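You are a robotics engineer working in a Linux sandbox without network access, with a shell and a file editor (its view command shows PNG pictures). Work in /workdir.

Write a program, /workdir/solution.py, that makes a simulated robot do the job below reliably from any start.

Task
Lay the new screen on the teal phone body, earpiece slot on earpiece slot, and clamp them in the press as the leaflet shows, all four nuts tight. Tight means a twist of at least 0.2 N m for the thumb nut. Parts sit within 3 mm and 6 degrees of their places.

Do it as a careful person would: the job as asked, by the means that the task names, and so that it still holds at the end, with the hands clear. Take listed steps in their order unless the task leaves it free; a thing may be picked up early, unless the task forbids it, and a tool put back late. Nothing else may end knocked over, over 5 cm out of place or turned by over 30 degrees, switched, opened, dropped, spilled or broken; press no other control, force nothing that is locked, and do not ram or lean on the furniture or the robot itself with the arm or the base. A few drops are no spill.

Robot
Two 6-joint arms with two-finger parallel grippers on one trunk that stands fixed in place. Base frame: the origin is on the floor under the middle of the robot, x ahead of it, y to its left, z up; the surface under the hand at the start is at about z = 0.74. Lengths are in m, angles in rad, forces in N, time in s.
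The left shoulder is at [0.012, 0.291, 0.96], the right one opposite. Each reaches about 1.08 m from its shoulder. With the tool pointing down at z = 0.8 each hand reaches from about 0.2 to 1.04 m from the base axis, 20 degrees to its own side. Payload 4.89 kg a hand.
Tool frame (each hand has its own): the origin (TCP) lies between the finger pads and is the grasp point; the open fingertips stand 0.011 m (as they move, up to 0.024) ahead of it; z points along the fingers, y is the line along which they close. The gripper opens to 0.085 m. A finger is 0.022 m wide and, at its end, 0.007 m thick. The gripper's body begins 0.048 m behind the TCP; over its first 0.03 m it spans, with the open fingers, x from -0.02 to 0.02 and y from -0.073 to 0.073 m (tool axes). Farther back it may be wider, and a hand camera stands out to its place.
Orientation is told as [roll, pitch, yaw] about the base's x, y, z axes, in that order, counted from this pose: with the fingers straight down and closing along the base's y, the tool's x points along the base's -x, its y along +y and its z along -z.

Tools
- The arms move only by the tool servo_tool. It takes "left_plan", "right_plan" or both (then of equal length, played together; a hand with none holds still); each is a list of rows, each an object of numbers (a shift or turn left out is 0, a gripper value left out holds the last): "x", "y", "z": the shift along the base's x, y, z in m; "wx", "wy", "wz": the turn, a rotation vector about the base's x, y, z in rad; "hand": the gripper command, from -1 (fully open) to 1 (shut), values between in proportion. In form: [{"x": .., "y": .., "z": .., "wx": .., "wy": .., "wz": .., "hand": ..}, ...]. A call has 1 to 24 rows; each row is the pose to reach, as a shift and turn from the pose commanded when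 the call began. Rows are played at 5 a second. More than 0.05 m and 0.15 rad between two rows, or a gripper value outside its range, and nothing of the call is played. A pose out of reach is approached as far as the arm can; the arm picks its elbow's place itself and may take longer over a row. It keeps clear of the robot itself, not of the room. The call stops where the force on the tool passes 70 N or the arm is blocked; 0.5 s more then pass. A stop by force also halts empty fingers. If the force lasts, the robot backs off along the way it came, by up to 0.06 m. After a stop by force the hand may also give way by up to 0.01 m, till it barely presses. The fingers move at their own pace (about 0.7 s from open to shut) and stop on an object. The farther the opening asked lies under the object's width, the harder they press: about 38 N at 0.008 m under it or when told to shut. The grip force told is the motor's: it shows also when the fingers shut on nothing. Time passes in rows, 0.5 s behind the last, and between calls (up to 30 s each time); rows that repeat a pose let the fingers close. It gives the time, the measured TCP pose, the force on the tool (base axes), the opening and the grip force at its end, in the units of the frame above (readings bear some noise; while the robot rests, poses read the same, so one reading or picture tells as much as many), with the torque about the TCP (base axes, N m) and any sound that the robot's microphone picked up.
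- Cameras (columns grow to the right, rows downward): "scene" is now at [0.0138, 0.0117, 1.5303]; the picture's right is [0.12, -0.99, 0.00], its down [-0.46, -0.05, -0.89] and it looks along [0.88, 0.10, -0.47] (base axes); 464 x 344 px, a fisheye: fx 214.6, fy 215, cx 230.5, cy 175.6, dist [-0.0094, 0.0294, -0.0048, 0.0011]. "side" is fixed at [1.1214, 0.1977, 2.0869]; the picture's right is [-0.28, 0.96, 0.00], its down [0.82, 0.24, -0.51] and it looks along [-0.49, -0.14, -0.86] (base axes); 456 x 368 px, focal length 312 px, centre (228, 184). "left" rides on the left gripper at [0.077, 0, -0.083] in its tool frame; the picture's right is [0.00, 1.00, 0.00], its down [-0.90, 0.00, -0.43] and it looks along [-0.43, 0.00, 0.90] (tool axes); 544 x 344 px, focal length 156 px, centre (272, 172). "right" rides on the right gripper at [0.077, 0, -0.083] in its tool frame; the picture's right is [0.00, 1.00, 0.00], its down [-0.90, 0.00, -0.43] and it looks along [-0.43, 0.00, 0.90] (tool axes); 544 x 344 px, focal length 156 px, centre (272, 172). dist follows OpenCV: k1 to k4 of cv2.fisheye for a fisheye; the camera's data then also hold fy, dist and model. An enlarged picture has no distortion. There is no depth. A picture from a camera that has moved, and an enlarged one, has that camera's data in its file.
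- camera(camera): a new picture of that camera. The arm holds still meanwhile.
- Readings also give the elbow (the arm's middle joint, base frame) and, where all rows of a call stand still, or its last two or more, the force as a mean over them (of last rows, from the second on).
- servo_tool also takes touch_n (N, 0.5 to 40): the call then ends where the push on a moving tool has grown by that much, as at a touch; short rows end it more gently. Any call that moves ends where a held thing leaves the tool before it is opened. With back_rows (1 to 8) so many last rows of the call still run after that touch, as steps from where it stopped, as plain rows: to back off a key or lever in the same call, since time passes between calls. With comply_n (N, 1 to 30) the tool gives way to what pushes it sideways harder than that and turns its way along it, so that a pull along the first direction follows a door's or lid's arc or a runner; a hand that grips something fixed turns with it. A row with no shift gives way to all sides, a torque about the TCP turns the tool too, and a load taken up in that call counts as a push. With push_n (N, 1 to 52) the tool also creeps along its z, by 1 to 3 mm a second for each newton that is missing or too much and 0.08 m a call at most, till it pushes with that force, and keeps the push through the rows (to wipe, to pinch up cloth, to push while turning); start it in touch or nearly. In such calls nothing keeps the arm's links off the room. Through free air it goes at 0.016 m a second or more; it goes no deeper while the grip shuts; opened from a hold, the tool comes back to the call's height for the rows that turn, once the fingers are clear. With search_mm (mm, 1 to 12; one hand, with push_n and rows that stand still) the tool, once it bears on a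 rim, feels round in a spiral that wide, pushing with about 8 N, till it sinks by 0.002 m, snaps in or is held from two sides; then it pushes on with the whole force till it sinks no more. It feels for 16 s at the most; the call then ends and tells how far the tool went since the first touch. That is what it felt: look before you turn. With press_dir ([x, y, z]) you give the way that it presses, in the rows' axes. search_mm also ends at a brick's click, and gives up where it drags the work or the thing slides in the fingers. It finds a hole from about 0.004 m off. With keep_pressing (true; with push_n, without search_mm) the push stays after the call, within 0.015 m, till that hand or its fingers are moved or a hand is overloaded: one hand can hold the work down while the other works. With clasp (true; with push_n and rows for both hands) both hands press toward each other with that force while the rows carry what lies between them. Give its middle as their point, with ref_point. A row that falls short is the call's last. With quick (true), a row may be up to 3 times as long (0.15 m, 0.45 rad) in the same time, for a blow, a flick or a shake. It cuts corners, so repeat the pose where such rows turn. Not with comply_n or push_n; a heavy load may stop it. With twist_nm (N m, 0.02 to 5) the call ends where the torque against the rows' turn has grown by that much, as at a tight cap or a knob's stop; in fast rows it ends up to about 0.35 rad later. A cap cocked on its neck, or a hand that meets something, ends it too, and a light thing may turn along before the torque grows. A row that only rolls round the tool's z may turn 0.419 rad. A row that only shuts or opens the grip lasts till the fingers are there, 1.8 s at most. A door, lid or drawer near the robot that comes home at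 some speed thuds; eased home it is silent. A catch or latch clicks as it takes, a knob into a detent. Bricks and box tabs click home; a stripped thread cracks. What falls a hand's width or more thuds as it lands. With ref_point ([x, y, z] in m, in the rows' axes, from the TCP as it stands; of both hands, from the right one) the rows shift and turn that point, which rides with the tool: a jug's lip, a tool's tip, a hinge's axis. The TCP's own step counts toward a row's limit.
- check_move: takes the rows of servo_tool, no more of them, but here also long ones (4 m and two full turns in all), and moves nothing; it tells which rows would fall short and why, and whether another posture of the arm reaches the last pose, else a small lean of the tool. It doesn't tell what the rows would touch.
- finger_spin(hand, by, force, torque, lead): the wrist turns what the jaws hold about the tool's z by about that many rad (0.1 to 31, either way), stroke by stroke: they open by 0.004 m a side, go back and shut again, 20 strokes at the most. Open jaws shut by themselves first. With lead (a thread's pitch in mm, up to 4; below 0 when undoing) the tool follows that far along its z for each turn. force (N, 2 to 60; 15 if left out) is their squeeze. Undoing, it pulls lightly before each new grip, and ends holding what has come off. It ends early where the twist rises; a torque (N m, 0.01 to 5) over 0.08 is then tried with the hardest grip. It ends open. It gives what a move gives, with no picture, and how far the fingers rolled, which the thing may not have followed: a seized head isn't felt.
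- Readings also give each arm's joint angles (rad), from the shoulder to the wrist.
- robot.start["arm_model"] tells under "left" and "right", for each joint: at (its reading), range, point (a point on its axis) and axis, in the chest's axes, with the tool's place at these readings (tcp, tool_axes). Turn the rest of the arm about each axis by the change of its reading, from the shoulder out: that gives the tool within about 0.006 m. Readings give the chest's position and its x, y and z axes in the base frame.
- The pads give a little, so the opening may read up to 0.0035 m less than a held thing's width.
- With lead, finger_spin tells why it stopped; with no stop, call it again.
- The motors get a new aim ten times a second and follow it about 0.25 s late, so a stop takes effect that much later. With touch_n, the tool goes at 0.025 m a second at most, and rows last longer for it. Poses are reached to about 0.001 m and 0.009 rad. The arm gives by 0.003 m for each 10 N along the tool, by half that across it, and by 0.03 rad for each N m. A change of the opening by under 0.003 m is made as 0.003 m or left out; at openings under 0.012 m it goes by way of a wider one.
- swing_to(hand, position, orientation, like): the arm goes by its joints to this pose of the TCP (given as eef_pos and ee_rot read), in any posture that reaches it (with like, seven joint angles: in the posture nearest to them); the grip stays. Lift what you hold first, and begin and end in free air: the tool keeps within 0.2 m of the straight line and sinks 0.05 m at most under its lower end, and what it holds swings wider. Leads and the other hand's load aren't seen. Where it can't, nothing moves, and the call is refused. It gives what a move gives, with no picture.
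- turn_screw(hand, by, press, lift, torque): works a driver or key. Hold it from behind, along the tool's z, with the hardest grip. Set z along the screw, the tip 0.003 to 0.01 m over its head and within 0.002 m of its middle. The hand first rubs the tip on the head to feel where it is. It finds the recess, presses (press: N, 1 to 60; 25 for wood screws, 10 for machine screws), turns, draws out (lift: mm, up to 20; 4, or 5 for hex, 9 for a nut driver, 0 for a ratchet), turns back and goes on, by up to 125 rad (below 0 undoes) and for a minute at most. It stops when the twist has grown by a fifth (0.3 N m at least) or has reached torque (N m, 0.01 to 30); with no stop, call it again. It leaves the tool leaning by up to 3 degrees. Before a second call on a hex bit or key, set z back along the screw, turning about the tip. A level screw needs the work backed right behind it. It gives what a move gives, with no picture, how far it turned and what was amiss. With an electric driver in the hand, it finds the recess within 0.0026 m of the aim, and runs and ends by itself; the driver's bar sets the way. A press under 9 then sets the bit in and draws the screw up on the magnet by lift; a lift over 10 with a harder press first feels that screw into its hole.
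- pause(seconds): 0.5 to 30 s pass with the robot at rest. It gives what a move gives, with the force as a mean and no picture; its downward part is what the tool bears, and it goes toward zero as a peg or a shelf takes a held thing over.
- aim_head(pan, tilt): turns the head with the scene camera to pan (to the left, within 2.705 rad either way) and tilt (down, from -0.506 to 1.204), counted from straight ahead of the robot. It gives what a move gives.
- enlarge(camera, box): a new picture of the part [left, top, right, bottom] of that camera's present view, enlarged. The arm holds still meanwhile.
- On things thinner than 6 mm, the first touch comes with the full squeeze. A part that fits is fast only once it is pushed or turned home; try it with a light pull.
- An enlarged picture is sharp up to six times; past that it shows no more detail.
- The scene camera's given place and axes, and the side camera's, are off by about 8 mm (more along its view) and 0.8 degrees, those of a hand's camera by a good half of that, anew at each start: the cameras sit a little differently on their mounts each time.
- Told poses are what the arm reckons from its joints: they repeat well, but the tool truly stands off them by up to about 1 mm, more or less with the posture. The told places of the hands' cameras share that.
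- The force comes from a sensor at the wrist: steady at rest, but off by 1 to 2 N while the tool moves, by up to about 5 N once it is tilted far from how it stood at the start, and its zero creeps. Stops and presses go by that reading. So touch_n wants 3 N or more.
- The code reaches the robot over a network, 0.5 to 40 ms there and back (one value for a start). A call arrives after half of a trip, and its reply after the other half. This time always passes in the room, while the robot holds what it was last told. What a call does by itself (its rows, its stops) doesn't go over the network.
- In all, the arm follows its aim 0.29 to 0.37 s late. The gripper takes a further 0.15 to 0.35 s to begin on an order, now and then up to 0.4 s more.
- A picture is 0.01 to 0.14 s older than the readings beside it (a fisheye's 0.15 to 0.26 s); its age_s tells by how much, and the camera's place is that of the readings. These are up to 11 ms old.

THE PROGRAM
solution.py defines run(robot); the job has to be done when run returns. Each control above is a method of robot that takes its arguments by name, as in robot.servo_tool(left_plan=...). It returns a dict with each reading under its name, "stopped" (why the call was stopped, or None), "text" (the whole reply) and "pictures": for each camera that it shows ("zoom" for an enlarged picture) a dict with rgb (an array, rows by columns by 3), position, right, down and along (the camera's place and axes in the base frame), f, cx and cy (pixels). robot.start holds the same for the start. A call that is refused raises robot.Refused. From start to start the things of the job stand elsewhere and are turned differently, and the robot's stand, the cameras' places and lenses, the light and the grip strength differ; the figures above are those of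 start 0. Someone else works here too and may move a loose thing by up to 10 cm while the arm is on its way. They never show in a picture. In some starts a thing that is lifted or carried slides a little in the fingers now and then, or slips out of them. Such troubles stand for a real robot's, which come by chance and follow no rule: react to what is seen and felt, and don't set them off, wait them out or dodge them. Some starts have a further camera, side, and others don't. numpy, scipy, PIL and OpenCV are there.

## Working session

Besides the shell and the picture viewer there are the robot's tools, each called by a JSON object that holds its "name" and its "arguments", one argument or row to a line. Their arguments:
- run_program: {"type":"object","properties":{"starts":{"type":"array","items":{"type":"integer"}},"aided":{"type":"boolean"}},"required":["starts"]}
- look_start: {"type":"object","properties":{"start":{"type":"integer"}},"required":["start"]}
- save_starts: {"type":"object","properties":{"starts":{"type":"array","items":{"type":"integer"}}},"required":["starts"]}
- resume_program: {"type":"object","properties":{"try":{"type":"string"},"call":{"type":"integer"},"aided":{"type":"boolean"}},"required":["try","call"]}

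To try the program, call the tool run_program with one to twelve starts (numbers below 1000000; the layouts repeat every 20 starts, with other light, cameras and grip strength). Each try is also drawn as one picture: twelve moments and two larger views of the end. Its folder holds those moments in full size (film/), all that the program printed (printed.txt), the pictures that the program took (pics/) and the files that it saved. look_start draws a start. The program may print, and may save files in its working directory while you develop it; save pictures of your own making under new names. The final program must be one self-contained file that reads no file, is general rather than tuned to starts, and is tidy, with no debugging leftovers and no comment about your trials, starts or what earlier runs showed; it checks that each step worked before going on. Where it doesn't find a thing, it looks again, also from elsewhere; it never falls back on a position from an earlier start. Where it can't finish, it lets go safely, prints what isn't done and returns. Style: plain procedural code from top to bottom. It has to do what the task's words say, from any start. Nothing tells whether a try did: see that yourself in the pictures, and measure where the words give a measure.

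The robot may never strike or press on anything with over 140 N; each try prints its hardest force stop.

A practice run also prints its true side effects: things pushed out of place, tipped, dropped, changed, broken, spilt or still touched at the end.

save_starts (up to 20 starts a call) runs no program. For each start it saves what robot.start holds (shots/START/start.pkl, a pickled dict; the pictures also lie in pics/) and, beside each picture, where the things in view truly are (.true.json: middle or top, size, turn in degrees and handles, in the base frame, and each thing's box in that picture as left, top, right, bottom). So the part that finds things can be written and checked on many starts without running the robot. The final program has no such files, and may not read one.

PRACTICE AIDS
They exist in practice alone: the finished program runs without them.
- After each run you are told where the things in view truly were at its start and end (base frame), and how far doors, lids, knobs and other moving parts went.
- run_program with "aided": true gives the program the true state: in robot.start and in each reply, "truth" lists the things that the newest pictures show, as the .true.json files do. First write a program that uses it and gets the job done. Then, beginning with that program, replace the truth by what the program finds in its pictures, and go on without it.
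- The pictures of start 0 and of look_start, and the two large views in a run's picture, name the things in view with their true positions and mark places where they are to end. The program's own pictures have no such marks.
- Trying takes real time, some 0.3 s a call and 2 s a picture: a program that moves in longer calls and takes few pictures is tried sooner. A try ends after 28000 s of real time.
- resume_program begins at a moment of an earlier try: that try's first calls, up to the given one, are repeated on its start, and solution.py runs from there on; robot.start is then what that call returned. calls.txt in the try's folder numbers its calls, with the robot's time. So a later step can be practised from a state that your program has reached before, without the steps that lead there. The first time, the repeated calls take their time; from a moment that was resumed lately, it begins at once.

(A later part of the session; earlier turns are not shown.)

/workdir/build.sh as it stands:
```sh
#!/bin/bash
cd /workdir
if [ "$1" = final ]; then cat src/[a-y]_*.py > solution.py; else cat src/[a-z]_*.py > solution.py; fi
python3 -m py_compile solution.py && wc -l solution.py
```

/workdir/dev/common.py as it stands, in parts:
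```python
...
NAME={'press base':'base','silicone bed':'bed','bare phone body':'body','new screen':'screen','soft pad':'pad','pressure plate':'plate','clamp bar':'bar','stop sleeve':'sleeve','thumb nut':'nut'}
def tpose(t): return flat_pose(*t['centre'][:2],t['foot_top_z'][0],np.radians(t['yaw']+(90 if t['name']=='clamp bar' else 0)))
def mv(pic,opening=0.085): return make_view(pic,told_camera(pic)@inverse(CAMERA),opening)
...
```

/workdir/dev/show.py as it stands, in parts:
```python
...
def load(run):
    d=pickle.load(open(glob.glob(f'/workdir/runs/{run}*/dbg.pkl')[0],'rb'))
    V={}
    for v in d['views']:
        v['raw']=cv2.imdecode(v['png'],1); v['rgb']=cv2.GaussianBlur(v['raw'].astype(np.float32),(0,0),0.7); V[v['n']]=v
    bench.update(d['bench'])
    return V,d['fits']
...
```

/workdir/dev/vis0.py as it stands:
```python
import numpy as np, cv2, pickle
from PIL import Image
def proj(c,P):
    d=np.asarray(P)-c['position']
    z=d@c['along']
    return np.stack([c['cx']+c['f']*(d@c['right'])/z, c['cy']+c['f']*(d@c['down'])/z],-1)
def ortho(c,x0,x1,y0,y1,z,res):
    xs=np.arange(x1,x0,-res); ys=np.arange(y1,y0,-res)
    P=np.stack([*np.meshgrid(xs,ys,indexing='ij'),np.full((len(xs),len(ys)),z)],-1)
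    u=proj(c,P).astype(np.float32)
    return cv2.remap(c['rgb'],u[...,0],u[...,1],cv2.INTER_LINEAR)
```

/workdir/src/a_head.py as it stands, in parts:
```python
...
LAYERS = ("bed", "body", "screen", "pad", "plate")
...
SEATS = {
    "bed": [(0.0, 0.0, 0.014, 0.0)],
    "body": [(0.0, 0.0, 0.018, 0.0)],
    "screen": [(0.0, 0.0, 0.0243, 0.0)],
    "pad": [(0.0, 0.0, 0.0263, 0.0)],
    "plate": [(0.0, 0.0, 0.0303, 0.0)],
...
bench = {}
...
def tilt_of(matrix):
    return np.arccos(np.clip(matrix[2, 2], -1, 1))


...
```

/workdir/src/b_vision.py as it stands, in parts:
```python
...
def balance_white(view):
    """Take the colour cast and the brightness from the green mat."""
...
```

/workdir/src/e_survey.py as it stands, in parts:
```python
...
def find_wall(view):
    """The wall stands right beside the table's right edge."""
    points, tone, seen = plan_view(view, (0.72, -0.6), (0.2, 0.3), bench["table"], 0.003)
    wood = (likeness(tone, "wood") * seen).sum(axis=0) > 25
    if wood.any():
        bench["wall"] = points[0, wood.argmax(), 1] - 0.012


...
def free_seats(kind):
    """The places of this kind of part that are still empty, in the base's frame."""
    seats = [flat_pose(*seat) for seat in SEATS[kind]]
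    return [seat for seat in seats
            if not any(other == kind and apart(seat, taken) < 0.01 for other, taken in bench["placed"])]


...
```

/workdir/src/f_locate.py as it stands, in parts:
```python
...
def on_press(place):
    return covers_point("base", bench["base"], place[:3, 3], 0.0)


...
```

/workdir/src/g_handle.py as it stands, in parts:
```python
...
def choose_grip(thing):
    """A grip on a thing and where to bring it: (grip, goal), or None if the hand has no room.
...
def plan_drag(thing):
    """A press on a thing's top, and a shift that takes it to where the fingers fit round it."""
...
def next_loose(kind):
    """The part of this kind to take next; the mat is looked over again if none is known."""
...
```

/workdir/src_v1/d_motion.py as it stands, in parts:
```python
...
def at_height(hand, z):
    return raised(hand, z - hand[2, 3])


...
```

```bash
cd /workdir; cat src/g_handle.py src/z_debug.py
```

```text
# ---------------------------------------------------------- moving one part

def free_rests(thing):
    """Poses for a thing on the wooden rests that are empty by now; a lying sleeve stands there."""
    kind = thing["kind"].replace("lying ", "")
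    others = [other["pose"][:3, 3] for other in bench["loose"] if other is not thing]
    goals = [goal for rest in bench["rests"] if not any(covers_point("bed", rest, other, 0.012) for other in others)
             for goal in poses_like(kind if kind in BORE else "pad", rest)
             if crowding(goal @ grips(kind)[0][1], 0.03, []) < np.inf]
    if kind == thing["kind"]:
        return goals
    return [goal @ pose((0, 0, 0.0128), (0, pitch, 0)) @ pose((0, 0, -SIZE[kind][1] / 2))
            for goal in goals for pitch in np.radians((-80, 80))]


def choose_grip(thing):
    """A grip on a thing and where to bring it: (grip, goal), or None if the hand has no room.

    A thing that lies askew, or that only a leaning hand can reach, first goes to an empty rest.
    """
    kind, goals = thing["kind"], []
    if kind in SEATS and tilt_of(thing["pose"]) < 0.01:
        goals = poses_like(kind, bench["base"] @ free_seats(kind)[0])
    plan = plan_grip(thing, goals, True) or plan_grip(thing, free_rests(thing), False)
    return plan or (plan_grip(thing, goals, False) if kind in LAYERS else None)


def plan_drag(thing):
    """A press on a thing's top, and a shift that takes it to where the fingers fit round it."""
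    kind, place = thing["kind"], thing["pose"]
    blocks = blocks_around(thing, place)
    presses = [place @ fingers_at(0, SIZE[kind][2], lean, turn, 0.0)
               for lean, turn in product(LEANS, np.radians(np.arange(0, 360, 15)))]
    press = min(presses, key=lambda hand: crowding(hand, 0.0, blocks) + 2 * tilt_of(hand))
    rim = apply(place, rectangle(0, *SIZE[kind][:2], 0.0, 0.001)[:, :3])
    for distance, turn in product((0.02, 0.04, 0.07, 0.1), np.radians((0, 30, -30, 60, -60, 90, -90, 135, -135, 180))):
        turn += np.arctan2(*(bench["base"][:2, 3] - (0.1, 0.0) - place[:2, 3])[::-1])
        shift = pose(distance * np.array([np.cos(turn), np.sin(turn), 0.0]))
        swept = np.vstack([rim + share * shift[:3, 3] for share in np.linspace(0.2, 1, 9)])
        if (hand_room(swept, blocks) > min(0.003, hand_room(rim, blocks) - 0.001)
                and max(crowding(press, 0.0, blocks), crowding(shift @ press, 0.0, blocks)) < np.inf):
            thing["pose"] = shift @ place
            plan = choose_grip(thing)
            thing["pose"] = place
            if plan is not None:
                return press, shift
    return None


def drag(thing):
    plan = plan_drag(thing)
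    if plan is None:
        raise Trouble(f"the hand has no room to take the {thing['kind']}")
    press, shift = plan
    note("drag", np.degrees(angles_of(press)).round(), shift[:2, 3])
    if travel(at_height(press, travel_height()), 0.0) and lower(press) < 0.005:
        play(path(hand_now(), shift @ hand_now(), 0.005), push_n=8, press_dir=[0, 0, -1])
        thing["pose"] = shift @ thing["pose"]
    rise(travel_height())


def holding(kind):
    return -0.006 < opening_now() - SIZE[kind][1] < 0.003 and arm["reply"]["right_grasp_force"] > 4


def slide_slack(kind):
    return 0.005, 0.0005, 0.005, 0.0, 0.15, 0.0 if kind in BORE else 0.01


def pick(thing, grip, exactly):
    """Grip a thing and lift it. Returns how it is held, or None.

    That is its pose in the hand and, if it has to be known exactly, the pose that the
    camera alone gives for it.
    """
    kind, place = thing["kind"], grip_frame(thing)
    hand = place @ grip
    if not travel(at_height(hand, max(travel_height(), hand[2, 3] + 0.04)), opening_for(kind)):
        return None
    gap = lower(hand, overshoot=0.0)
    if gap > max(0.002, 0.001 - GRIP_HEIGHT[kind]):
        note("blocked", gap)
        return None
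    if not arm["reply"]["stopped"]:
        settle(hand, 0.0009)
    set_opening(SIZE[kind][1] - 0.008)
    if not holding(kind):
        note("missed", kind)
        return None
    arm["taken at"] = hand_now()
    held = {"pose": inverse(hand_now()) @ place}
    if exactly:
        place = flat_pose(*place[:3, 3], yaw_of(hand if kind in BORE else place))
        views = [look_at(kind, place, 0.012)]
        place, quality = fit(views, kind, place, level_slack(kind, 0.003), 0.003)
        if quality < 0.45:
            return None
        seen, _ = fit(views, kind, place, slide_slack(kind), 0.002)
        held = {"pose": inverse(hand_now()) @ place, "seen": inverse(hand_now()) @ seen}
    rise(max(travel_height() + 0.005, hand[2, 3] + 0.05))
    note("lifted", kind)
    return held


def follow_slide(kind, held):
    """Look at the held part, and update how it is held if it has slid in the fingers."""
    before = hand_now() @ held["seen"]
    view = look_at(kind, before, 0.014)
    now, quality = fit([view], kind, before, slide_slack(kind), 0.003)
    for x, z in ((0, -0.006), (-0.004, 0), (0.004, 0), (-0.008, 0), (0.008, 0)):
        if quality < 0.9:
            other, better = fit([view], kind, before @ pose((x, 0, z)), slide_slack(kind), 0.003)
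            if better > quality + 0.07:
                now, quality = other, better
    points, _ = outline(kind, before, true_camera(view)[:3, 3])
    shift = np.linalg.norm(project(view, apply(now, points)) - project(view, apply(before, points)), axis=1)
    shift = shift.mean() / view["f"] * np.linalg.norm(true_camera(view)[:3, 3] - now[:3, 3])
    note("slide", kind, quality, shift * 1000, (inverse(before) @ now)[:3, 3] * 1000, np.degrees(angles_of(inverse(before) @ now)[1]))
    if quality > 0.5 and shift > 0.0006:
        seen = inverse(hand_now()) @ now
        held.update(pose=seen @ inverse(held["seen"]) @ held["pose"], seen=seen)


def let_go(kind):
    """Open the fingers a little and take the hand up."""
    if opening_now() < opening_for(kind) - 0.003:
        set_opening(opening_for(kind))
    arm["taken at"] = None
    rise(travel_height() + 0.005)


def carry(thing, held, goal):
    """Bring the held thing over a goal. If it is lost on the way, note where."""
    hover = at_height(goal, bench["table"] + STUD_TOP + 0.022) @ inverse(held["pose"])
    arrived = holding(thing["kind"]) and travel(hover)
    if not holding(thing["kind"]):
        thing["pose"] = level(at_height(hand_now() @ held["pose"], bench["table"] + REST_HEIGHT))
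        thing["lost"] = True
    return arrived and holding(thing["kind"])


def set_aside(thing, held, goal):
    if carry(thing, held, goal):
        lower(goal @ inverse(held["pose"]))
        thing["pose"] = goal
        if thing["kind"] == "lying sleeve":
            thing.update(kind="sleeve", pose=flat_pose(*apply(goal, (0, 0, 0.008))[:2], bench["table"] + REST_HEIGHT))


def sink(kind, hand):
    """Lower the held part into the press, to this pose of the hand. True if it got there.

    The pins' cones guide a layer in. A part with a bore feels round for its stud.
    """
    if kind in LAYERS and kind != "screen":
        gap = lower(hand, overshoot=0.0, force=20, comply_n=1.5)
    else:
        gap = lower(hand, overshoot=0.003 if kind in ("bar", "nut") else 0.0)
    note("put", kind, gap)
    if gap > (0.0012 if kind == "nut" else 0.004) and kind not in LAYERS and holding(kind):
        call("servo_tool", right_plan=[{"z": 0.0}] * 3, push_n=6, search_mm=3)
        gap = hand_now()[2, 3] - hand[2, 3]
        note("search", gap, arm["reply"]["stopped"])
    return gap < (0.0012 if kind == "nut" else 0.002)


def put(thing, held, seat):
    """Bring the held thing down into its seat on the base, a nut onto the tip of its stud.

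    Returns whether it is there and still held. If it won't go in, it is put back.
    """
    kind = thing["kind"]
    for _ in range(5):
        if not carry(thing, held, bench["base"] @ seat):
            return False
        follow_slide(kind, held)
        if not follow_base([(kind, hand_now() @ held["pose"])]):
            refind_base()
            continue
        goal = bench["base"] @ seat
        settle(at_height(goal, bench["table"] + STUD_TOP + 0.005) @ inverse(held["pose"]), 0.0005)
        if kind in LAYERS:
            goal = raised(goal, -GRIP_HEIGHT[kind])
        if kind == "nut":
            goal = at_height(goal, bench["table"] + STUD_TOP - 0.002)
        hand = goal @ inverse(held["pose"])
        if kind == "sleeve":
            hand = at_height(hand, bench["table"] + STACK_TOP + fingertip(0.016) + 0.0015)
        arrived = sink(kind, hand)
        if holding(kind) and kind not in BORE:
            follow_slide(kind, held)
            off = inverse(goal) @ hand_now() @ held["pose"]
            note("off", off[:3, 3] * 1000, np.degrees(angles_of(off)))
            arrived &= np.linalg.norm(off[:3, 3]) < 0.0035 and tilt_of(off) < 0.04
        if arrived or not holding(kind):
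            thing["pose"] = bench["base"] @ seat
            return holding(kind)
    set_aside(thing, held, thing["pose"])
    return False


# ------------------------------------------------------------------ the nuts

def around_nut(x, y, yaw):
    """The hand round a nut on its stud, with the fingertips just over the bar."""
    return flat_pose(x, y, bench["table"] + SEATS["nut"][0][2] + 0.0035 + fingertip(0.025), yaw)


def turn_hand(by):
    move(hand_now() @ flat_pose(0, 0, 0, -by))


def tighten():
    """Give the nut between the fingers a last turn. Returns the greatest twist felt.

    The fingers first slip lightly round the knurl to where it is narrowest. A hard
    grip just past that place holds best, and can't cam the nut backward.
    """
    x, y = hand_now()[:2, 3]
    move(around_nut(x, y, arm_heading(hand_now()) + 0.6))
    zero = call("pause", seconds=1.0)["right_ft_torque"][2]
    set_opening(SIZE["nut"][1] - 0.005)
    widths = []
    for _ in range(10):
        turn_hand(0.08)
        widths.append((opening_now(), yaw_of(hand_now())))
    set_opening(opening_for("nut"))
    narrowest = min(widths)[0]
    yaw = [yaw for width, yaw in widths if width < narrowest + 0.0001][-1]
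    move(around_nut(x, y, yaw - 0.04))
    set_opening(0.0)
    twists = [0.0]
    while holding("nut") and len(twists) < 16 and max(twists) < TWIST_WANTED and opening_now() < narrowest + 0.0015:
        turn_hand(0.05)
        twists.append(arm["reply"]["right_ft_torque"][2] - zero)
    note("tighten", [round(w * 1000, 1) for w, _ in widths], np.round(twists, 2))
    set_opening(opening_for("nut"))
    return max(twists)


def screw_down():
    """Run the nut between the fingers down its stud. True once it is felt to be tight."""
    for strokes in (1,) + (3,) * 9:
        reply = call("finger_spin", hand="right", by=2.6 * strokes, torque=0.08, lead=PITCH_MM)
        note("spin", hand_now()[:3, 3], arm["reply"]["text"].split("head pan")[-1].replace("\n", " "))
        if opening_now() < SIZE["nut"][1] - 0.006:
            break
        stopped = reply["stopped"]
        move(around_nut(*hand_now()[:2, 3], yaw_of(hand_now())))
        if stopped and tighten() > TWIST_NEEDED:
            return True
    return False


def regrip_nut(thing):
    """Put the open fingers round a nut that is on its stud."""
    hand = around_nut(*thing["pose"][:2, 3], 0.0)
    return travel(at_height(hand, travel_height() + 0.005), opening_for("nut")) and lower(hand, 0.0) < 0.002


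# ----------------------------------------------------------------- the job

def next_loose(kind):
    """The part of this kind to take next; the mat is looked over again if none is known."""
    for shift in ((0.0, 0.0), (0.05, 0.06), (-0.06, -0.05), None):
        things = [thing for thing in bench["loose"] if thing["kind"] in shapes_of(kind)]
        if things:
            return min(things, key=lambda thing: (
                not on_press(thing["pose"]), len(things) > 1 and choose_grip(thing) is None,
                apart(thing["pose"], bench["base"])))
        if shift is not None:
            survey(shift)
            bench["mistaken"] = []
    raise Trouble(f"no {kind} was found")


def bring(thing):
    """Take a thing to its seat, or to where it can be taken better."""
    plan = choose_grip(thing)
    if plan is None:
        drag(thing)
        return
    kind, (grip, goal) = thing["kind"], plan
    note("plan", kind, np.degrees(angles_of(grip_frame(thing) @ grip)).round(), goal[:3, 3])
    held = pick(thing, grip, on_press(goal))
    if held is not None and not on_press(goal):
        set_aside(thing, held, goal)
    elif held is not None:
        goal = goal @ flat_pose(0, 0, 0, yaw_of(grip) if kind in BORE else 0.0)
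        if put(thing, held, inverse(bench["base"]) @ goal) and kind == "nut":
            thing["tight"] = screw_down()
    let_go(kind)


def assemble(kind):
    """Do one step of the leaflet. A part counts as placed once it is seen in its seat."""
    for _ in range(8 + 5 * len(SEATS[kind])):
        thing = next_loose(kind)
        fresh = thing.get("fresh", False)
        if thing.get("lost") or not locate(thing):
            if fresh and not thing.get("lost"):
                bench["mistaken"].append((kind, thing["pose"]))
            survey()
            for other in bench["loose"]:
                other["fresh"] = True
            continue
        thing["fresh"] = False
        seat = seat_under(thing, -0.002, 0.002)
        if seat is not None and (kind != "nut" or thing.get("tight")):
            bench["loose"] = [other for other in bench["loose"] if other is not thing]
            bench["placed"].append((kind, seat))
            note("PLACED", kind)
            if not free_seats(kind):
                return
        elif kind == "nut" and seat_under(thing, -0.002, 0.009) is not None:
            thing["tight"] = regrip_nut(thing) and screw_down()
            let_go(kind)
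        else:
            bring(thing)
    raise Trouble(f"the {kind} is not in its place")


def put_back():
    """Set down whatever is still held where it was taken from."""
    if arm["taken at"] is not None:
        travel(at_height(arm["taken at"], travel_height() + 0.005))
        lower(arm["taken at"])
        set_opening(min(opening_now() + 0.01, WIDEST))


def run(robot):
    arm.update({"robot": robot, "reply": robot.start, "taken at": None})
    arm["camera"] = inverse(hand_now()) @ told_camera(robot.start["pictures"]["right"])
    bench.update(table=0.74, mount=np.zeros(6), white=np.zeros(3), wall=-0.62, leaflet=([0.0], [2.0]),
                 loose=[], placed=[], rests=[], mistaken=[])
    try:
        get_ready()
        for kind in SEATS:
            assemble(kind)
        print("Done: the screen is clamped and all four nuts are tight.")
    except (Trouble, robot.Refused) as trouble:
        missing = ", ".join(kind for kind in SEATS if free_seats(kind))
        print(f"Not done: {trouble}. Still to be fitted: {missing}.")
        put_back()
    rise(bench["table"] + 0.2)


# ------------------------------------------------------------------- debug
import pickle as _pk
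_NAME={'press base':'base','silicone bed':'bed','bare phone body':'body','new screen':'screen','soft pad':'pad','pressure plate':'plate','clamp bar':'bar','stop sleeve':'sleeve','thumb nut':'nut'}
_all=open('all.txt','w'); _log=open('log.txt','w'); _n=[0]; _fits=[]; _views=[]
np.set_printoptions(precision=4,suppress=True,linewidth=170)
def note(*a):
    r=arm["reply"]
    print(f"[{_n[0]} t{r['t']:.0f}]",*[round(float(x),4) if isinstance(x,(float,np.floating)) else x for x in a],
          f"| w {r['right_grip_width']} g {r['right_grasp_force']}",file=_log,flush=True)
_call=call
def call(tool,**k):
    r=_call(tool,**k); _n[0]+=1
    if tool not in('camera','enlarge'):
        print(_n[0],tool,{a:(len(b) if 'plan' in a else b) for a,b in k.items()},r['right_eef_pos'],r['right_ee_rot'],r['right_ft_force'],r['right_grip_width'],r['right_grasp_force'],r['stopped'],file=_all,flush=True)
        if r.get('stopped') and 'as much as was asked' not in str(r['stopped']): note('STOP',tool,str(r['stopped'])[:200],r['right_eef_pos'])
        for l in r['text'].split('\n'):
            if 'sound' in l or 'heard' in l: note('SOUND',l)
    return r
_mv=make_view
def make_view(picture,hand,opening):
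    if opening==0.0: return _mv(picture,hand,opening)
    v=_mv(picture,hand,opening); v['n']=_n[0]; v['truth']=arm['reply'].get('truth')
    d={k:x for k,x in v.items() if k!='rgb'}; d['png']=cv2.imencode('.png',picture['rgb'])[1]; _views.append(d)
    return v
def truth_near(kind,p):
    T=[t for t in _views[-1]['truth'] or [] if _NAME.get(t['name'])==kind.replace('lying ','')]
    if not T: return ''
    t=min(T,key=lambda t:np.linalg.norm(t['centre'][:2]-p[:2,3]))
    return f"vs truth {((apply(p,(0,0,SIZE[kind][2]/2))-t['centre'])*1000).round(1)} tilt {t['tilt']}"
_fit=fit
def fit(views,kind,place,slack,reach=0.004,covers=()):
    p,q=_fit(views,kind,place,slack,reach,covers)
    _fits.append(dict(n=views[-1]['n'],ns=[v['n'] for v in views],kind=kind,guess=place,slack=slack,reach=reach,covers=covers,pose=p,q=q,mount=bench['mount'],white=bench['white']))
    d=inverse(place)@p
    note('fit',kind,f"q {q:.2f} d {(d[:3,3]*1000).round(2)} {np.degrees(angles_of(d)).round(1)}",truth_near(kind,p))
    return p,q
def _wrap(name,show):
    f=globals()[name]
    def g(*a,**k):
        r=f(*a,**k); note(name,*show(a,r)); return r
    globals()[name]=g
_wrap('calibrate',lambda a,r:(r,bench['mount']))
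_wrap('feel_table',lambda a,r:(r,bench['table']))
_wrap('find_wall',lambda a,r:(bench['wall'],))
_wrap('survey',lambda a,r:(' '.join(f"{t['kind'][:3]}{t['pose'][0,3]*1000:.0f},{t['pose'][1,3]*1000:.0f}" for t in bench['loose']),))
_wrap('follow_base',lambda a,r:(r,))
#OPTIONS
_run=run
def run(robot):
    try: _run(robot)
    finally: _pk.dump(dict(views=_views,fits=_fits,bench=bench),open('dbg.pkl','wb'))
```

```bash
cd /workdir; ./build.sh; ls dev runs shots; cat dev/common.py dev/lg.sh dev/mkexp.py dev/show.py; nproc
```

```text
1421 solution.py
dev:
ba0.py
colstat.py
common.py
e1.py
e2.py
e3.py
exp_head.py
lg.sh
lib0.py
mkexp.py
mont.py
show.py
t_cal.py
t_det.py
t_fit.py
t_model.py
t_nut.py
t_orth.py
t_prof.py
t_refit.py
t_room.py
vis0.py
walls.py

runs:
002_start0
003_start0
004_start0
005_start20
005_start21
005_start22
005_start23
005_start24
005_start25
005_start26
005_start27
005_start28
005_start29
005_start30
005_start31
006_start22
007_start22
008_start22
009_start22
010_start22
011_start26
012_start26
013_start26
014_start26
015_start26
016_start26
017_start26
018_start26
019_start29
019_start36
019_start42
019_start46

shots:
0
1
10
11
12
13
14
15
16
17
18
19
2
3
4
5
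6
7
8
9
import pickle, json, glob, time, sys
from PIL import Image
exec(''.join(open(f).read() for f in sorted(glob.glob('/workdir/src/[a-y]_*.py'))))
np.set_printoptions(precision=4,suppress=True,linewidth=170)
bench.update(table=0.74,mount=np.zeros(6),white=np.zeros(3))
CAMERA=np.array([[0,0.9027,0.4303,-0.077],[1,0,0,0],[0,0.4303,-0.9027,0.083],[0,0,0,1]]); arm['camera']=CAMERA
NAME={'press base':'base','silicone bed':'bed','bare phone body':'body','new screen':'screen','soft pad':'pad','pressure plate':'plate','clamp bar':'bar','stop sleeve':'sleeve','thumb nut':'nut'}
def tpose(t): return flat_pose(*t['centre'][:2],t['foot_top_z'][0],np.radians(t['yaw']+(90 if t['name']=='clamp bar' else 0)))
def mv(pic,opening=0.085): return make_view(pic,told_camera(pic)@inverse(CAMERA),opening)
def loadpic(f):
    c={k:np.array(v) for k,v in json.load(open(f+'.json')).items()}; c['rgb']=np.array(Image.open(f+'.png').convert('RGB')); return c
def draw(view,kind,place,im=None,up=1,col=(255,0,255)):
    if im is None: im=cv2.resize(view['rgb'].astype(np.uint8),None,fx=up,fy=up,interpolation=cv2.INTER_CUBIC)
    P=outline(kind,place,true_camera(view)[:3,3])[0]
    for u in (project(view,apply(place,P))+0.5)*up-0.5:
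        if abs(u).max()<5000: cv2.circle(im,(int(u[0]*8),int(u[1]*8)),6,col,-1,cv2.LINE_AA,3)
    return im
def grid(ims,cols,path='/workdir/m1.png',scale=1):
    ims=[np.asarray(i).astype(np.uint8) for i in ims]
    h=max(i.shape[0] for i in ims); w=max(i.shape[1] for i in ims)
    M=np.zeros((h*((len(ims)+cols-1)//cols),w*cols,3),np.uint8)
    for k,i in enumerate(ims): M[(k//cols)*h:(k//cols)*h+i.shape[0],(k%cols)*w:(k%cols)*w+i.shape[1]]=i
    if scale!=1: M=cv2.resize(M,None,fx=scale,fy=scale,interpolation=cv2.INTER_AREA)
    Image.fromarray(M).save(path)
#!/bin/bash
grep -v "\] fit \|follow_base True\|\] gripped\|find_wall\|feel_table True\|\] label\|calibrate True" /workdir/runs/$1*/log.txt | sed 's/; the commanded pose[^|[]*//; s/, tilt: [^]]*\]//; s/stopped in row//; s/(right hand)//; s/the twist at the wrist rose to the torque asked for/TWIST/g; s/it sank and bears again, or is held from two sides/SANK/g' | cut -c1-${2:-170}
"""usage: mkexp.py run exp.py [placed count] -> solution.py that restores bench from that run and runs exp()"""
import sys,pickle,glob,numpy as np
d=pickle.load(open(glob.glob(f'/workdir/runs/{sys.argv[1]}*/dbg.pkl')[0],'rb'))
st={'bench':d['bench'],'camera':np.linalg.inv(d['views'][0]['hand'])@d['views'][0]['camera']}
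src=''.join(open(f).read() for f in sorted(glob.glob('/workdir/src/[a-z]_*.py')))
src+=f'''
_state=_pk.loads({pickle.dumps(st)!r})
{open(sys.argv[2]).read()}
def _run(robot):
    arm.update(robot=robot,reply=robot.start,camera=_state['camera']); bench.update(_state['bench'])
    if 'right' not in robot.start.get('pictures',{{}}):
        robot.start.setdefault('pictures',{{}})['right']=robot.camera(camera='right')['pictures']['right']
    if 'right_eef_pos' not in robot.start: call('pause',seconds=0.5)
    exp()
'''
open('/workdir/solution.py','w').write(src)
from common import *
def load(run):
    d=pickle.load(open(glob.glob(f'/workdir/runs/{run}*/dbg.pkl')[0],'rb'))
    V={}
    for v in d['views']:
        v['raw']=cv2.imdecode(v['png'],1); v['rgb']=cv2.GaussianBlur(v['raw'].astype(np.float32),(0,0),0.7); V[v['n']]=v
    bench.update(d['bench'])
    return V,d['fits']
if __name__=='__main__':
    V,F=load(sys.argv[1]); ims=[]
    for n in map(int,sys.argv[2:]):
        n=min(V,key=lambda k:abs(k-n)); v=V[n]; im=v['raw'].copy()
        for f in F:
            if f['n']==n:
                draw(v,f['kind'],f['pose'],im)
                if f['kind']=='base':
                    for st in STUDS:
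                        u=project(v,apply(f['pose'],[*st,STUD_TOP])); cv2.circle(im,(int(u[0]*8),int(u[1]*8)),8,(255,0,0),-1,cv2.LINE_AA,3)
        cv2.putText(im,str(n),(3,16),0,0.6,(255,255,0),2); ims.append(im)
    grid(ims,3 if len(ims)!=4 else 2)
2
```

View /workdir/start0/pics/000_scene.png

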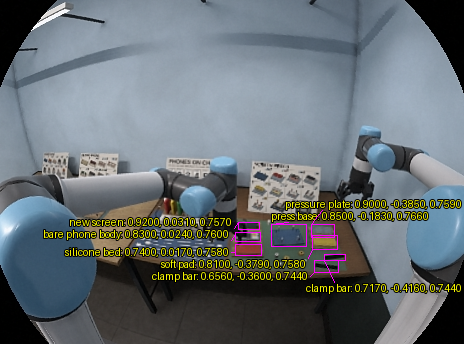

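```bash
cd /workdir/dev; cat t_room.py; cat walls.py | head -40; python3 - <<'E'
import json
print(json.dumps(json.load(open('/workdir/shots/3/pics/000_scene.true.json'))[:3],indent=0)[:1500])
E
```

```text
from common import *
ims=[]
for s in range(20,32):
    out,T=pickle.load(open(f'/workdir/runs/005_start{s}/data.pkl','rb'))
    v=mv(out[0][2]); balance_white(v)
    pts,tone,seen=plan_view(v,(0.75,-0.3),(0.4,0.55),0.74,0.004)
    im=sample(v,project(v,pts)); 
    m=np.stack([likeness(tone,'wood'),likeness(tone,'mat'),likeness(tone,'paper')],-1)*255*seen[...,None]
    ims.append(np.vstack([im[::-1,::-1],m[::-1,::-1]]))
grid(ims,6)
import sys,json,glob; sys.path.insert(0,'dev')
from vis0 import *
for s in range(20):
    st=pickle.load(open(f'shots/{s}/start.pkl','rb'))
    c=st['pictures']['right']
    o=ortho(c,0.35,0.8,-0.85,0.3,0.74,0.002).astype(float)+1
    brown=(o[...,0]>1.25*o[...,2])&(o[...,0]>1.12*o[...,1])&(o[...,0]>45)
    col=brown.sum(0); edge=0.3-0.002*np.max(np.where(col>25)[0])
    seen={}
    for f in sorted(glob.glob(f'shots/{s}/pics/*.true.json')):
        for t in json.load(open(f))['things']: seen[(t['name'],tuple(t['centre']))]=t
    wall=edge-0.016; L=[]
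    for t in seen.values():
        x,y=t['centre'][:2]; d=np.hypot(x-.06,y+.42); phi=np.arctan2(y+.42,x-.06)-np.arcsin(.134/d); r=np.sqrt(d*d-.134**2)-.1
        m=-.42+r*np.sin(phi)-0.07-wall
        if m<0.03: L.append(f"{t['name'].split()[-1]}({x},{y},{t['yaw']}) m={m:.3f}")
        if d>0.9: L.append(f"{t['name'].split()[-1]}({x},{y}) FAR {d:.3f}")
    print(s,round(edge,3),'; '.join(L))Traceback (most recent call last):
  File "<stdin>", line 2, in <module>
KeyError: slice(None, 3, None)
```

```bash
cd /workdir/dev; cat > t_plan.py <<'E'
from common import *
def note(*a): pass
for s in map(int,sys.argv[1:]) if sys.argv[1:] else range(20):
    st=pickle.load(open(f'/workdir/shots/{s}/start.pkl','rb'))
    seen={}
    for f in sorted(glob.glob(f'/workdir/shots/{s}/pics/*.true.json')):
        for t in json.load(open(f))['things']: seen[(t['name'],tuple(t['centre']))]=t
    bench.update(table=0.74,mount=np.zeros(6),white=np.zeros(3),wall=-0.62,leaflet=([0.0],[2.0]),loose=[],placed=[],rests=[],mistaken=[])
    v=mv(st['pictures']['right']); balance_white(v); find_wall(v)
    for t in seen.values():
        k=NAME.get(t['name'])
        if k=='base': bench['base']=tpose(t)
        elif k: bench['loose'].append({'kind':k,'pose':tpose(t)})
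    bench['leaflet']=([0.0],[bench['base'][0,3]+0.11])
    bench['rests']=[at_height(t['pose'],0.756) for t in bench['loose'] if t['kind'] in LAYERS]
    out=[]; t0=time.time()
    for kind in SEATS:
        for _ in range(12):
            things=[t for t in bench['loose'] if t['kind']==kind]
            if not things or not free_seats(kind): break
            t=next_loose(kind); p=choose_grip(t)
            if p is None:
                d=plan_drag(t)
                if d is None: out.append(f'{kind}:NONE'); bench['loose']=[o for o in bench['loose'] if o is not t]; continue
                out.append(f"{kind}:drag{(d[1][:2,3]*1000).round()}/{np.degrees(tilt_of(d[0])):.0f}"); t['pose']=d[1]@t['pose']; continue
            g,goal=p
            if on_press(goal):
                if tilt_of(g)>0.01 or abs(g[0,3])>0.001: out.append(f"{kind}:direct lean{np.degrees(tilt_of(g)):.0f} x{g[0,3]*1000:.0f}")
                bench['placed'].append((kind,free_seats(kind)[0])); bench['loose']=[o for o in bench['loose'] if o is not t]
            else:
                out.append(f"{kind}:stage lean{np.degrees(tilt_of(g)):.0f}"); t['pose']=goal
    print(s,f"wall {bench['wall']:.3f} n {len(bench['placed'])} {time.time()-t0:.1f}s",'; '.join(out))
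E
python3 t_plan.py
```

```text
0 wall -0.591 n 14 6.4s screen:drag[-12. -16.]/16; screen:stage lean32; sleeve:stage lean48; bar:direct lean0 x24; nut:NONE
1 wall -0.606 n 13 7.1s screen:drag[-54. -45.]/48; pad:direct lean0 x-8; plate:NONE; sleeve:NONE; bar:stage lean16
2 wall -0.600 n 15 4.2s screen:drag[-13. -15.]/0; plate:drag[-13.  16.]/0; nut:stage lean24
3 wall -0.705 n 15 3.4s bar:drag[-19.  67.]/24; bar:stage lean40
4 wall -0.705 n 15 4.5s screen:stage lean16; plate:direct lean0 x-16; nut:stage lean16
5 wall -0.696 n 13 7.8s sleeve:NONE; bar:stage lean16; nut:NONE
6 wall -0.606 n 14 6.5s plate:stage lean16; sleeve:NONE; nut:stage lean16
7 wall -0.600 n 13 3.7s screen:direct lean0 x8; sleeve:NONE; bar:stage lean8; bar:direct lean0 x16
8 wall -0.603 n 15 3.8s bar:stage lean24; bar:drag[-50.  49.]/16; bar:direct lean0 x24
9 wall -0.597 n 14 5.3s pad:direct lean0 x-16; plate:stage lean32; nut:NONE
10 wall -0.651 n 15 4.7s bar:stage lean24; nut:stage lean48
11 wall -0.603 n 14 4.7s plate:drag[-14.  14.]/0; sleeve:NONE
12 wall -0.648 n 14 7.6s plate:stage lean40; sleeve:NONE; nut:stage lean16
13 wall -0.651 n 15 15.4s plate:drag[-30.  27.]/0; sleeve:stage lean24; sleeve:drag[-18.  -8.]/48; nut:stage lean16; nut:stage lean8
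14 wall -0.705 n 14 8.1s plate:direct lean0 x-8; nut:stage lean8; nut:stage lean8
15 wall -0.603 n 15 8.9s sleeve:stage lean24; nut:drag[ -3. -20.]/24; nut:stage lean24
16 wall -0.648 n 15 7.9s screen:drag[-19.  -6.]/0; screen:direct lean0 x-16; plate:drag[-14.  15.]/0; bar:direct lean0 x-24; nut:drag[ -5. -19.]/32; nut:stage lean24
17 wall -0.603 n 13 11.1s sleeve:stage lean40; sleeve:NONE; nut:NONE
18 wall -0.588 n 15 2.1s pad:direct lean0 x-8; bar:direct lean0 x8
19 wall -0.618 n 15 6.5s screen:drag[-50. -49.]/48; plate:drag[-25.  32.]/8; bar:stage lean32
```

```bash
cd /workdir/dev; python3 - <<'E'
from common import *
for r in sorted(glob.glob('/workdir/runs/019*')):
    d=pickle.load(open(r+'/dbg.pkl','rb')); b=d['bench']
    y,f=b['leaflet']; m=f<1.5
    print(r,b['base'][:3,3],y[m].min(),y[m].max(),f[m][::8],b['wall'])
E
```

```text
/workdir/runs/019_start29 [ 0.7454 -0.1699  0.7396] -0.384105068959862 0.05989493104013838 [0.9715 0.9635 0.9595 0.9555 0.9515 0.9515 0.9435 0.9395 0.9355 0.9315 0.9275 0.9235 0.9195 0.9195] -0.6029999999999998
/workdir/runs/019_start36 [ 0.6877 -0.2106  0.7406] -0.5374537318352374 -0.06145373183523692 [0.907 0.851 0.851 0.855 0.859 0.867 0.871 0.875 0.879 0.887 0.895 0.895 0.903 0.907 0.915] -0.6509999999999998
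/workdir/runs/019_start42 [ 0.6609 -0.1855  0.7397] -0.20319166702430516 0.06480833297569508 [0.8592 0.8472 0.8392 0.8312 0.8232 0.8192 0.8112 0.8112 0.8352] -0.6029999999999998
/workdir/runs/019_start46 [ 0.6251 -0.1815  0.74  ] -0.3875067029883078 -0.21550670298830765 [0.8485 0.8285 0.8285 0.8325 0.8325 0.8405] -0.5999999999999996
```

```bash
cd /workdir/dev; sed -i "s/bench\['base'\]\[0,3\]+0.11/bench['base'][0,3]+0.19/" t_plan.py; python3 t_plan.py
```

```text
0 wall -0.591 n 15 6.9s screen:stage lean48; sleeve:stage lean16; bar:direct lean0 x24; nut:stage lean16
1 wall -0.606 n 15 2.3s pad:direct lean0 x-8; plate:direct lean0 x-16; bar:stage lean16
2 wall -0.600 n 15 2.1s plate:direct lean0 x-8
3 wall -0.705 n 15 3.6s bar:drag[-19.  67.]/24; bar:stage lean40
4 wall -0.705 n 15 4.5s screen:stage lean16; plate:direct lean0 x-16; nut:stage lean16
5 wall -0.696 n 15 2.2s bar:stage lean16
6 wall -0.606 n 15 2.3s 
7 wall -0.600 n 14 1.8s bar:stage lean8; bar:direct lean0 x16
8 wall -0.603 n 15 2.3s bar:stage lean24
9 wall -0.597 n 15 2.4s pad:direct lean0 x-16
10 wall -0.651 n 15 5.2s bar:stage lean24; nut:stage lean16
11 wall -0.603 n 15 2.0s 
12 wall -0.648 n 15 5.2s nut:stage lean16
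13 wall -0.651 n 15 9.3s nut:stage lean16; nut:stage lean8
14 wall -0.705 n 14 8.3s plate:direct lean0 x-8; nut:stage lean8; nut:stage lean8
15 wall -0.603 n 15 4.9s sleeve:stage lean24
16 wall -0.648 n 15 2.3s bar:direct lean0 x-24
17 wall -0.603 n 15 2.2s 
18 wall -0.588 n 15 2.0s pad:direct lean0 x-8; bar:direct lean0 x8
19 wall -0.618 n 15 3.0s plate:stage lean16; bar:stage lean32
```

{"name": "run_program", "arguments": {
  "starts": [40,43,44,53,55,59],
  "aided": true
}}

```text
start 40: the program ran to its end; ended at 1430 s after 568 calls; force stops 0; side effects: none; picture: runs/020_start40/film.png
truly, at the start (base frame, m): press base middle [0.85, -0.183, 0.766], turned -82.0 degrees; silicone bed middle [0.74, 0.017, 0.758], turned -86.0 degrees; bare phone body middle [0.83, 0.024, 0.76], turned -86.0 degrees; new screen middle [0.92, 0.031, 0.757], turned -86.0 degrees; soft pad middle [0.81, -0.379, 0.758], turned -93.0 degrees; pressure plate middle [0.9, -0.385, 0.759], turned -93.0 degrees; clamp bar middle [0.656, -0.36, 0.744], turned 170.0 degrees; clamp bar middle [0.717, -0.416, 0.744], turned 7.0 degrees; stop sleeve middle [0.713, -0.121, 0.751], turned -172.0 degrees; stop sleeve middle [0.656, -0.13, 0.751], turned -125.0 degrees; stop sleeve middle [0.679, -0.252, 0.751], turned 78.0 degrees; stop sleeve middle [0.959, -0.087, 0.751], turned -86.0 degrees; thumb nut middle [0.653, -0.032, 0.747], turned -108.0 degrees; thumb nut middle [0.998, -0.219, 0.747], turned 161.0 degrees; thumb nut middle [0.699, -0.168, 0.747], turned -17.0 degrees; thumb nut middle [0.736, -0.244, 0.747], turned -5.0 degrees
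truly, at the end (base frame, m): press base middle [0.849, -0.184, 0.766], turned -83.0 degrees; silicone bed middle [0.849, -0.183, 0.756], turned 97.0 degrees; bare phone body middle [0.849, -0.184, 0.762], turned -83.0 degrees; new screen middle [0.849, -0.184, 0.765], turned -83.0 degrees; soft pad middle [0.849, -0.184, 0.768], turned -83.0 degrees; pressure plate middle [0.849, -0.184, 0.773], turned -83.0 degrees; clamp bar middle [0.855, -0.223, 0.781], turned 98.0 degrees; clamp bar middle [0.843, -0.144, 0.781], turned -83.0 degrees; stop sleeve middle [0.898, -0.217, 0.765], turned 162.0 degrees; stop sleeve middle [0.811, -0.229, 0.765], turned 161.0 degrees; stop sleeve middle [0.801, -0.15, 0.765], turned 168.0 degrees; stop sleeve middle [0.888, -0.139, 0.765], turned -105.0 degrees; thumb nut middle [0.888, -0.138, 0.792], turned -152.0 degrees; thumb nut middle [0.811, -0.229, 0.792], turned 52.0 degrees; thumb nut middle [0.801, -0.149, 0.792], turned 54.0 degrees; thumb nut middle [0.898, -0.218, 0.792], turned -19.0 degrees
Done: the screen is clamped and all four nuts are tight.

start 43: the program ran to its end; ended at 467 s after 337 calls; force stops 0; side effects: none; picture: runs/020_start43/film.png
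truly, at the start (base frame, m): press base middle [0.803, -0.284, 0.766], turned 177.0 degrees; silicone bed middle [0.615, -0.077, 0.758], turned -92.0 degrees; bare phone body middle [0.705, -0.08, 0.76], turned -92.0 degrees; new screen middle [0.795, -0.082, 0.757], turned -92.0 degrees; soft pad middle [0.71, -0.475, 0.758], turned -90.0 degrees; pressure plate middle [0.8, -0.475, 0.759], turned -90.0 degrees; clamp bar middle [0.615, -0.637, 0.744], turned -80.0 degrees; clamp bar middle [0.625, -0.503, 0.744], turned 166.0 degrees; stop sleeve middle [0.876, -0.104, 0.751], turned 146.0 degrees; stop sleeve middle [0.639, -0.357, 0.751], turned -5.0 degrees; stop sleeve middle [0.884, -0.448, 0.751], turned 0.0 degrees; stop sleeve middle [0.641, -0.195, 0.751], turned -57.0 degrees; thumb nut middle [0.627, -0.307, 0.747], turned -104.0 degrees; thumb nut middle [0.541, -0.216, 0.747], turned 27.0 degrees; thumb nut middle [0.562, -0.341, 0.747], turned -71.0 degrees; thumb nut middle [0.539, -0.058, 0.747], turned -51.0 degrees
truly, at the end (base frame, m): press base middle [0.803, -0.284, 0.766], turned 177.0 degrees; silicone bed middle [0.802, -0.284, 0.756], turned 177.0 degrees; bare phone body middle [0.803, -0.284, 0.762], turned 177.0 degrees; new screen middle [0.803, -0.283, 0.766], turned 176.0 degrees; soft pad middle [0.802, -0.284, 0.769], turned -3.0 degrees; pressure plate middle [0.803, -0.284, 0.774], turned -4.0 degrees; clamp bar middle [0.682, -0.617, 0.744], turned -80.0 degrees; clamp bar middle [0.764, -0.281, 0.781], turned -3.0 degrees; stop sleeve middle [0.84, -0.33, 0.765], turned 151.0 degrees; stop sleeve middle [0.76, -0.325, 0.765], turned -72.0 degrees; stop sleeve middle [0.845, -0.242, 0.765], turned 34.0 degrees;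 stop sleeve middle [0.765, -0.237, 0.765], turned -9.0 degrees; thumb nut middle [0.627, -0.307, 0.747], turned -104.0 degrees; thumb nut middle [0.541, -0.216, 0.747], turned 27.0 degrees; thumb nut middle [0.562, -0.341, 0.747], turned -71.0 degrees; thumb nut middle [0.539, -0.058, 0.747], turned -51.0 degrees
Not done: the hand has no room to take the bar. Still to be fitted: bar, nut.

start 44: the program ran to its end; ended at 1447 s after 577 calls; force stops 0; side effects: none; picture: runs/020_start44/film.png
truly, at the start (base frame, m): press base middle [0.89, -0.294, 0.766], turned -101.0 degrees; silicone bed middle [0.762, -0.054, 0.758], turned -100.0 degrees; bare phone body middle [0.85, -0.07, 0.76], turned -100.0 degrees; new screen middle [0.939, -0.086, 0.757], turned -100.0 degrees; soft pad middle [0.835, -0.486, 0.758], turned -118.0 degrees; pressure plate middle [0.914, -0.529, 0.759], turned -118.0 degrees; clamp bar middle [0.68, -0.467, 0.744], turned -6.0 degrees; clamp bar middle [0.637, -0.455, 0.744], turned 2.0 degrees; stop sleeve middle [0.728, -0.392, 0.751], turned 14.0 degrees; stop sleeve middle [0.749, -0.309, 0.751], turned -90.0 degrees; stop sleeve middle [0.692, -0.21, 0.751], turned -150.0 degrees; stop sleeve middle [0.731, -0.431, 0.751], turned -13.0 degrees; thumb nut middle [0.769, -0.254, 0.747], turned 76.0 degrees; thumb nut middle [0.665, -0.106, 0.747], turned 55.0 degrees; thumb nut middle [0.672, -0.287, 0.747], turned 80.0 degrees; thumb nut middle [0.682, -0.6, 0.747], turned -64.0 degrees
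truly, at the end (base frame, m): press base middle [0.888, -0.294, 0.766], turned -102.0 degrees; silicone bed middle [0.888, -0.294, 0.756], turned -102.0 degrees; bare phone body middle [0.888, -0.293, 0.762], turned -102.0 degrees; new screen middle [0.888, -0.294, 0.765], turned -102.0 degrees; soft pad middle [0.888, -0.294, 0.768], turned -102.0 degrees; pressure plate middle [0.888, -0.293, 0.773], turned -102.0 degrees; clamp bar middle [0.879, -0.333, 0.781], turned 77.0 degrees; clamp bar middle [0.896, -0.255, 0.781], turned 78.0 degrees; stop sleeve middle [0.853, -0.245, 0.765], turned 100.0 degrees; stop sleeve middle [0.923, -0.342, 0.765], turned -102.0 degrees; stop sleeve middle [0.94, -0.264, 0.765], turned -152.0 degrees; stop sleeve middle [0.836, -0.324, 0.765], turned -122.0 degrees; thumb nut middle [0.923, -0.342, 0.792], turned 41.0 degrees; thumb nut middle [0.837, -0.324, 0.792], turned -105.0 degrees; thumb nut middle [0.853, -0.245, 0.792], turned 134.0 degrees; thumb nut middle [0.939, -0.264, 0.792], turned 16.0 degrees
Done: the screen is clamped and all four nuts are tight.

start 53: the program ran to its end; ended at 1389 s after 518 calls; force stops 0; side effects: none; picture: runs/020_start53/film.png
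truly, at the start (base frame, m): press base middle [0.628, -0.217, 0.766], turned -85.0 degrees; silicone bed middle [0.517, -0.006, 0.758], turned -91.0 degrees; bare phone body middle [0.607, -0.008, 0.76], turned -91.0 degrees; new screen middle [0.697, -0.01, 0.757], turned -91.0 degrees; soft pad middle [0.639, -0.394, 0.758], turned -93.0 degrees; pressure plate middle [0.729, -0.399, 0.759], turned -93.0 degrees; clamp bar middle [0.466, -0.434, 0.744], turned 6.0 degrees; clamp bar middle [0.556, -0.413, 0.744], turned -6.0 degrees; stop sleeve middle [0.734, -0.213, 0.751], turned 149.0 degrees; stop sleeve middle [0.523, -0.301, 0.751], turned 108.0 degrees; stop sleeve middle [0.438, -0.005, 0.751], turned 110.0 degrees; stop sleeve middle [0.742, -0.129, 0.751], turned -39.0 degrees; thumb nut middle [0.42, -0.112, 0.747], turned -9.0 degrees; thumb nut middle [0.571, -0.523, 0.747], turned -161.0 degrees; thumb nut middle [0.473, -0.53, 0.747], turned 91.0 degrees; thumb nut middle [0.53, -0.241, 0.747], turned -64.0 degrees
truly, at the end (base frame, m): press base middle [0.625, -0.218, 0.766], turned -85.0 degrees; silicone bed middle [0.626, -0.218, 0.756], turned -85.0 degrees; bare phone body middle [0.625, -0.217, 0.762], turned -86.0 degrees; new screen middle [0.626, -0.217, 0.765], turned -86.0 degrees; soft pad middle [0.626, -0.218, 0.768], turned 95.0 degrees; pressure plate middle [0.626, -0.217, 0.773], turned 94.0 degrees; clamp bar middle [0.622, -0.178, 0.781], turned 94.0 degrees; clamp bar middle [0.628, -0.258, 0.781], turned 94.0 degrees; stop sleeve middle [0.673, -0.254, 0.765], turned 166.0 degrees; stop sleeve middle [0.578, -0.181, 0.765], turned -152.0 degrees; stop sleeve middle [0.666, -0.175, 0.765], turned 77.0 degrees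; stop sleeve middle [0.585, -0.26, 0.765], turned -120.0 degrees; thumb nut middle [0.578, -0.181, 0.792], turned -60.0 degrees; thumb nut middle [0.585, -0.261, 0.792], turned 126.0 degrees; thumb nut middle [0.666, -0.174, 0.792], turned 141.0 degrees; thumb nut middle [0.672, -0.254, 0.792], turned -85.0 degrees
Done: the screen is clamped and all four nuts are tight.

start 55: the program ran to its end; ended at 1407 s after 549 calls; force stops 0; side effects: none; picture: runs/020_start55/film.png
truly, at the start (base frame, m): press base middle [0.767, -0.181, 0.766], turned -87.0 degrees; silicone bed middle [0.645, 0.047, 0.758], turned -96.0 degrees; bare phone body middle [0.735, 0.037, 0.76], turned -96.0 degrees; new screen middle [0.824, 0.027, 0.757], turned -96.0 degrees; soft pad middle [0.737, -0.383, 0.758], turned -83.0 degrees; pressure plate middle [0.826, -0.372, 0.759], turned -83.0 degrees; clamp bar middle [0.586, -0.355, 0.744], turned 6.0 degrees; clamp bar middle [0.634, -0.402, 0.744], turned -177.0 degrees; stop sleeve middle [0.529, -0.269, 0.751], turned -79.0 degrees; stop sleeve middle [0.667, -0.25, 0.751], turned 126.0 degrees; stop sleeve middle [0.565, -0.024, 0.751], turned 163.0 degrees; stop sleeve middle [0.604, -0.496, 0.751], turned -108.0 degrees; thumb nut middle [0.596, -0.088, 0.747], turned -72.0 degrees; thumb nut middle [0.871, -0.107, 0.747], turned -113.0 degrees; thumb nut middle [0.632, -0.15, 0.747], turned 161.0 degrees; thumb nut middle [0.555, -0.224, 0.747], turned -118.0 degrees
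truly, at the end (base frame, m): press base middle [0.765, -0.181, 0.766], turned -87.0 degrees; silicone bed middle [0.765, -0.181, 0.756], turned -87.0 degrees; bare phone body middle [0.765, -0.181, 0.762], turned -87.0 degrees; new screen middle [0.765, -0.182, 0.765], turned -87.0 degrees; soft pad middle [0.766, -0.182, 0.768], turned 93.0 degrees; pressure plate middle [0.766, -0.182, 0.773], turned 93.0 degrees; clamp bar middle [0.767, -0.221, 0.781], turned 93.0 degrees; clamp bar middle [0.763, -0.141, 0.781], turned -87.0 degrees; stop sleeve middle [0.719, -0.144, 0.765], turned 25.0 degrees; stop sleeve middle [0.812, -0.219, 0.765], turned 103.0 degrees; stop sleeve middle [0.724, -0.223, 0.765], turned 44.0 degrees; stop sleeve middle [0.807, -0.14, 0.765], turned -49.0 degrees; thumb nut middle [0.723, -0.223, 0.792], turned 148.0 degrees; thumb nut middle [0.811, -0.219, 0.792], turned 79.0 degrees; thumb nut middle [0.72, -0.144, 0.792], turned -134.0 degrees; thumb nut middle [0.808, -0.139, 0.792], turned -139.0 degrees
Done: the screen is clamped and all four nuts are tight.

start 59: the program ran to its end; ended at 414 s after 274 calls; force stops 0; side effects: none; picture: runs/020_start59/film.png
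truly, at the start (base frame, m): press base middle [0.627, -0.214, 0.766], turned -90.0 degrees; silicone bed middle [0.562, -0.014, 0.758], turned -87.0 degrees; bare phone body middle [0.651, -0.009, 0.76], turned -87.0 degrees; new screen middle [0.741, -0.004, 0.757], turned -87.0 degrees; soft pad middle [0.637, -0.428, 0.758], turned -113.0 degrees; pressure plate middle [0.721, -0.463, 0.759], turned -113.0 degrees; clamp bar middle [0.522, -0.565, 0.744], turned -180.0 degrees; clamp bar middle [0.478, -0.401, 0.744], turned 0.0 degrees; stop sleeve middle [0.463, -0.303, 0.751], turned 106.0 degrees; stop sleeve middle [0.466, -0.08, 0.751], turned 138.0 degrees; stop sleeve middle [0.53, -0.437, 0.751], turned 164.0 degrees; stop sleeve middle [0.435, -0.233, 0.751], turned -62.0 degrees; thumb nut middle [0.519, -0.151, 0.747], turned 142.0 degrees; thumb nut middle [0.724, -0.233, 0.747], turned 155.0 degrees; thumb nut middle [0.486, -0.225, 0.747], turned -121.0 degrees; thumb nut middle [0.527, -0.318, 0.747], turned 133.0 degrees
truly, at the end (base frame, m): press base middle [0.627, -0.214, 0.766], turned -90.0 degrees; silicone bed middle [0.627, -0.214, 0.756], turned -90.0 degrees; bare phone body middle [0.628, -0.214, 0.762], turned -90.0 degrees; new screen middle [0.626, -0.214, 0.766], turned -90.0 degrees; soft pad middle [0.637, -0.428, 0.758], turned -113.0 degrees; pressure plate middle [0.721, -0.463, 0.759], turned -113.0 degrees; clamp bar middle [0.522, -0.565, 0.744], turned -180.0 degrees; clamp bar middle [0.478, -0.401, 0.744], turned 0.0 degrees; stop sleeve middle [0.463, -0.303, 0.751], turned 106.0 degrees; stop sleeve middle [0.466, -0.08, 0.751], turned 138.0 degrees; stop sleeve middle [0.53, -0.437, 0.751], turned 164.0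 degrees; stop sleeve middle [0.435, -0.233, 0.751], turned -62.0 degrees; thumb nut middle [0.519, -0.151, 0.747], turned 142.0 degrees; thumb nut middle [0.724, -0.233, 0.747], turned 155.0 degrees; thumb nut middle [0.486, -0.225, 0.747], turned -121.0 degrees; thumb nut middle [0.527, -0.318, 0.747], turned 133.0 degrees
Not done: the screen is not in its place. Still to be fitted: screen, pad, plate, sleeve, bar, nut.
```

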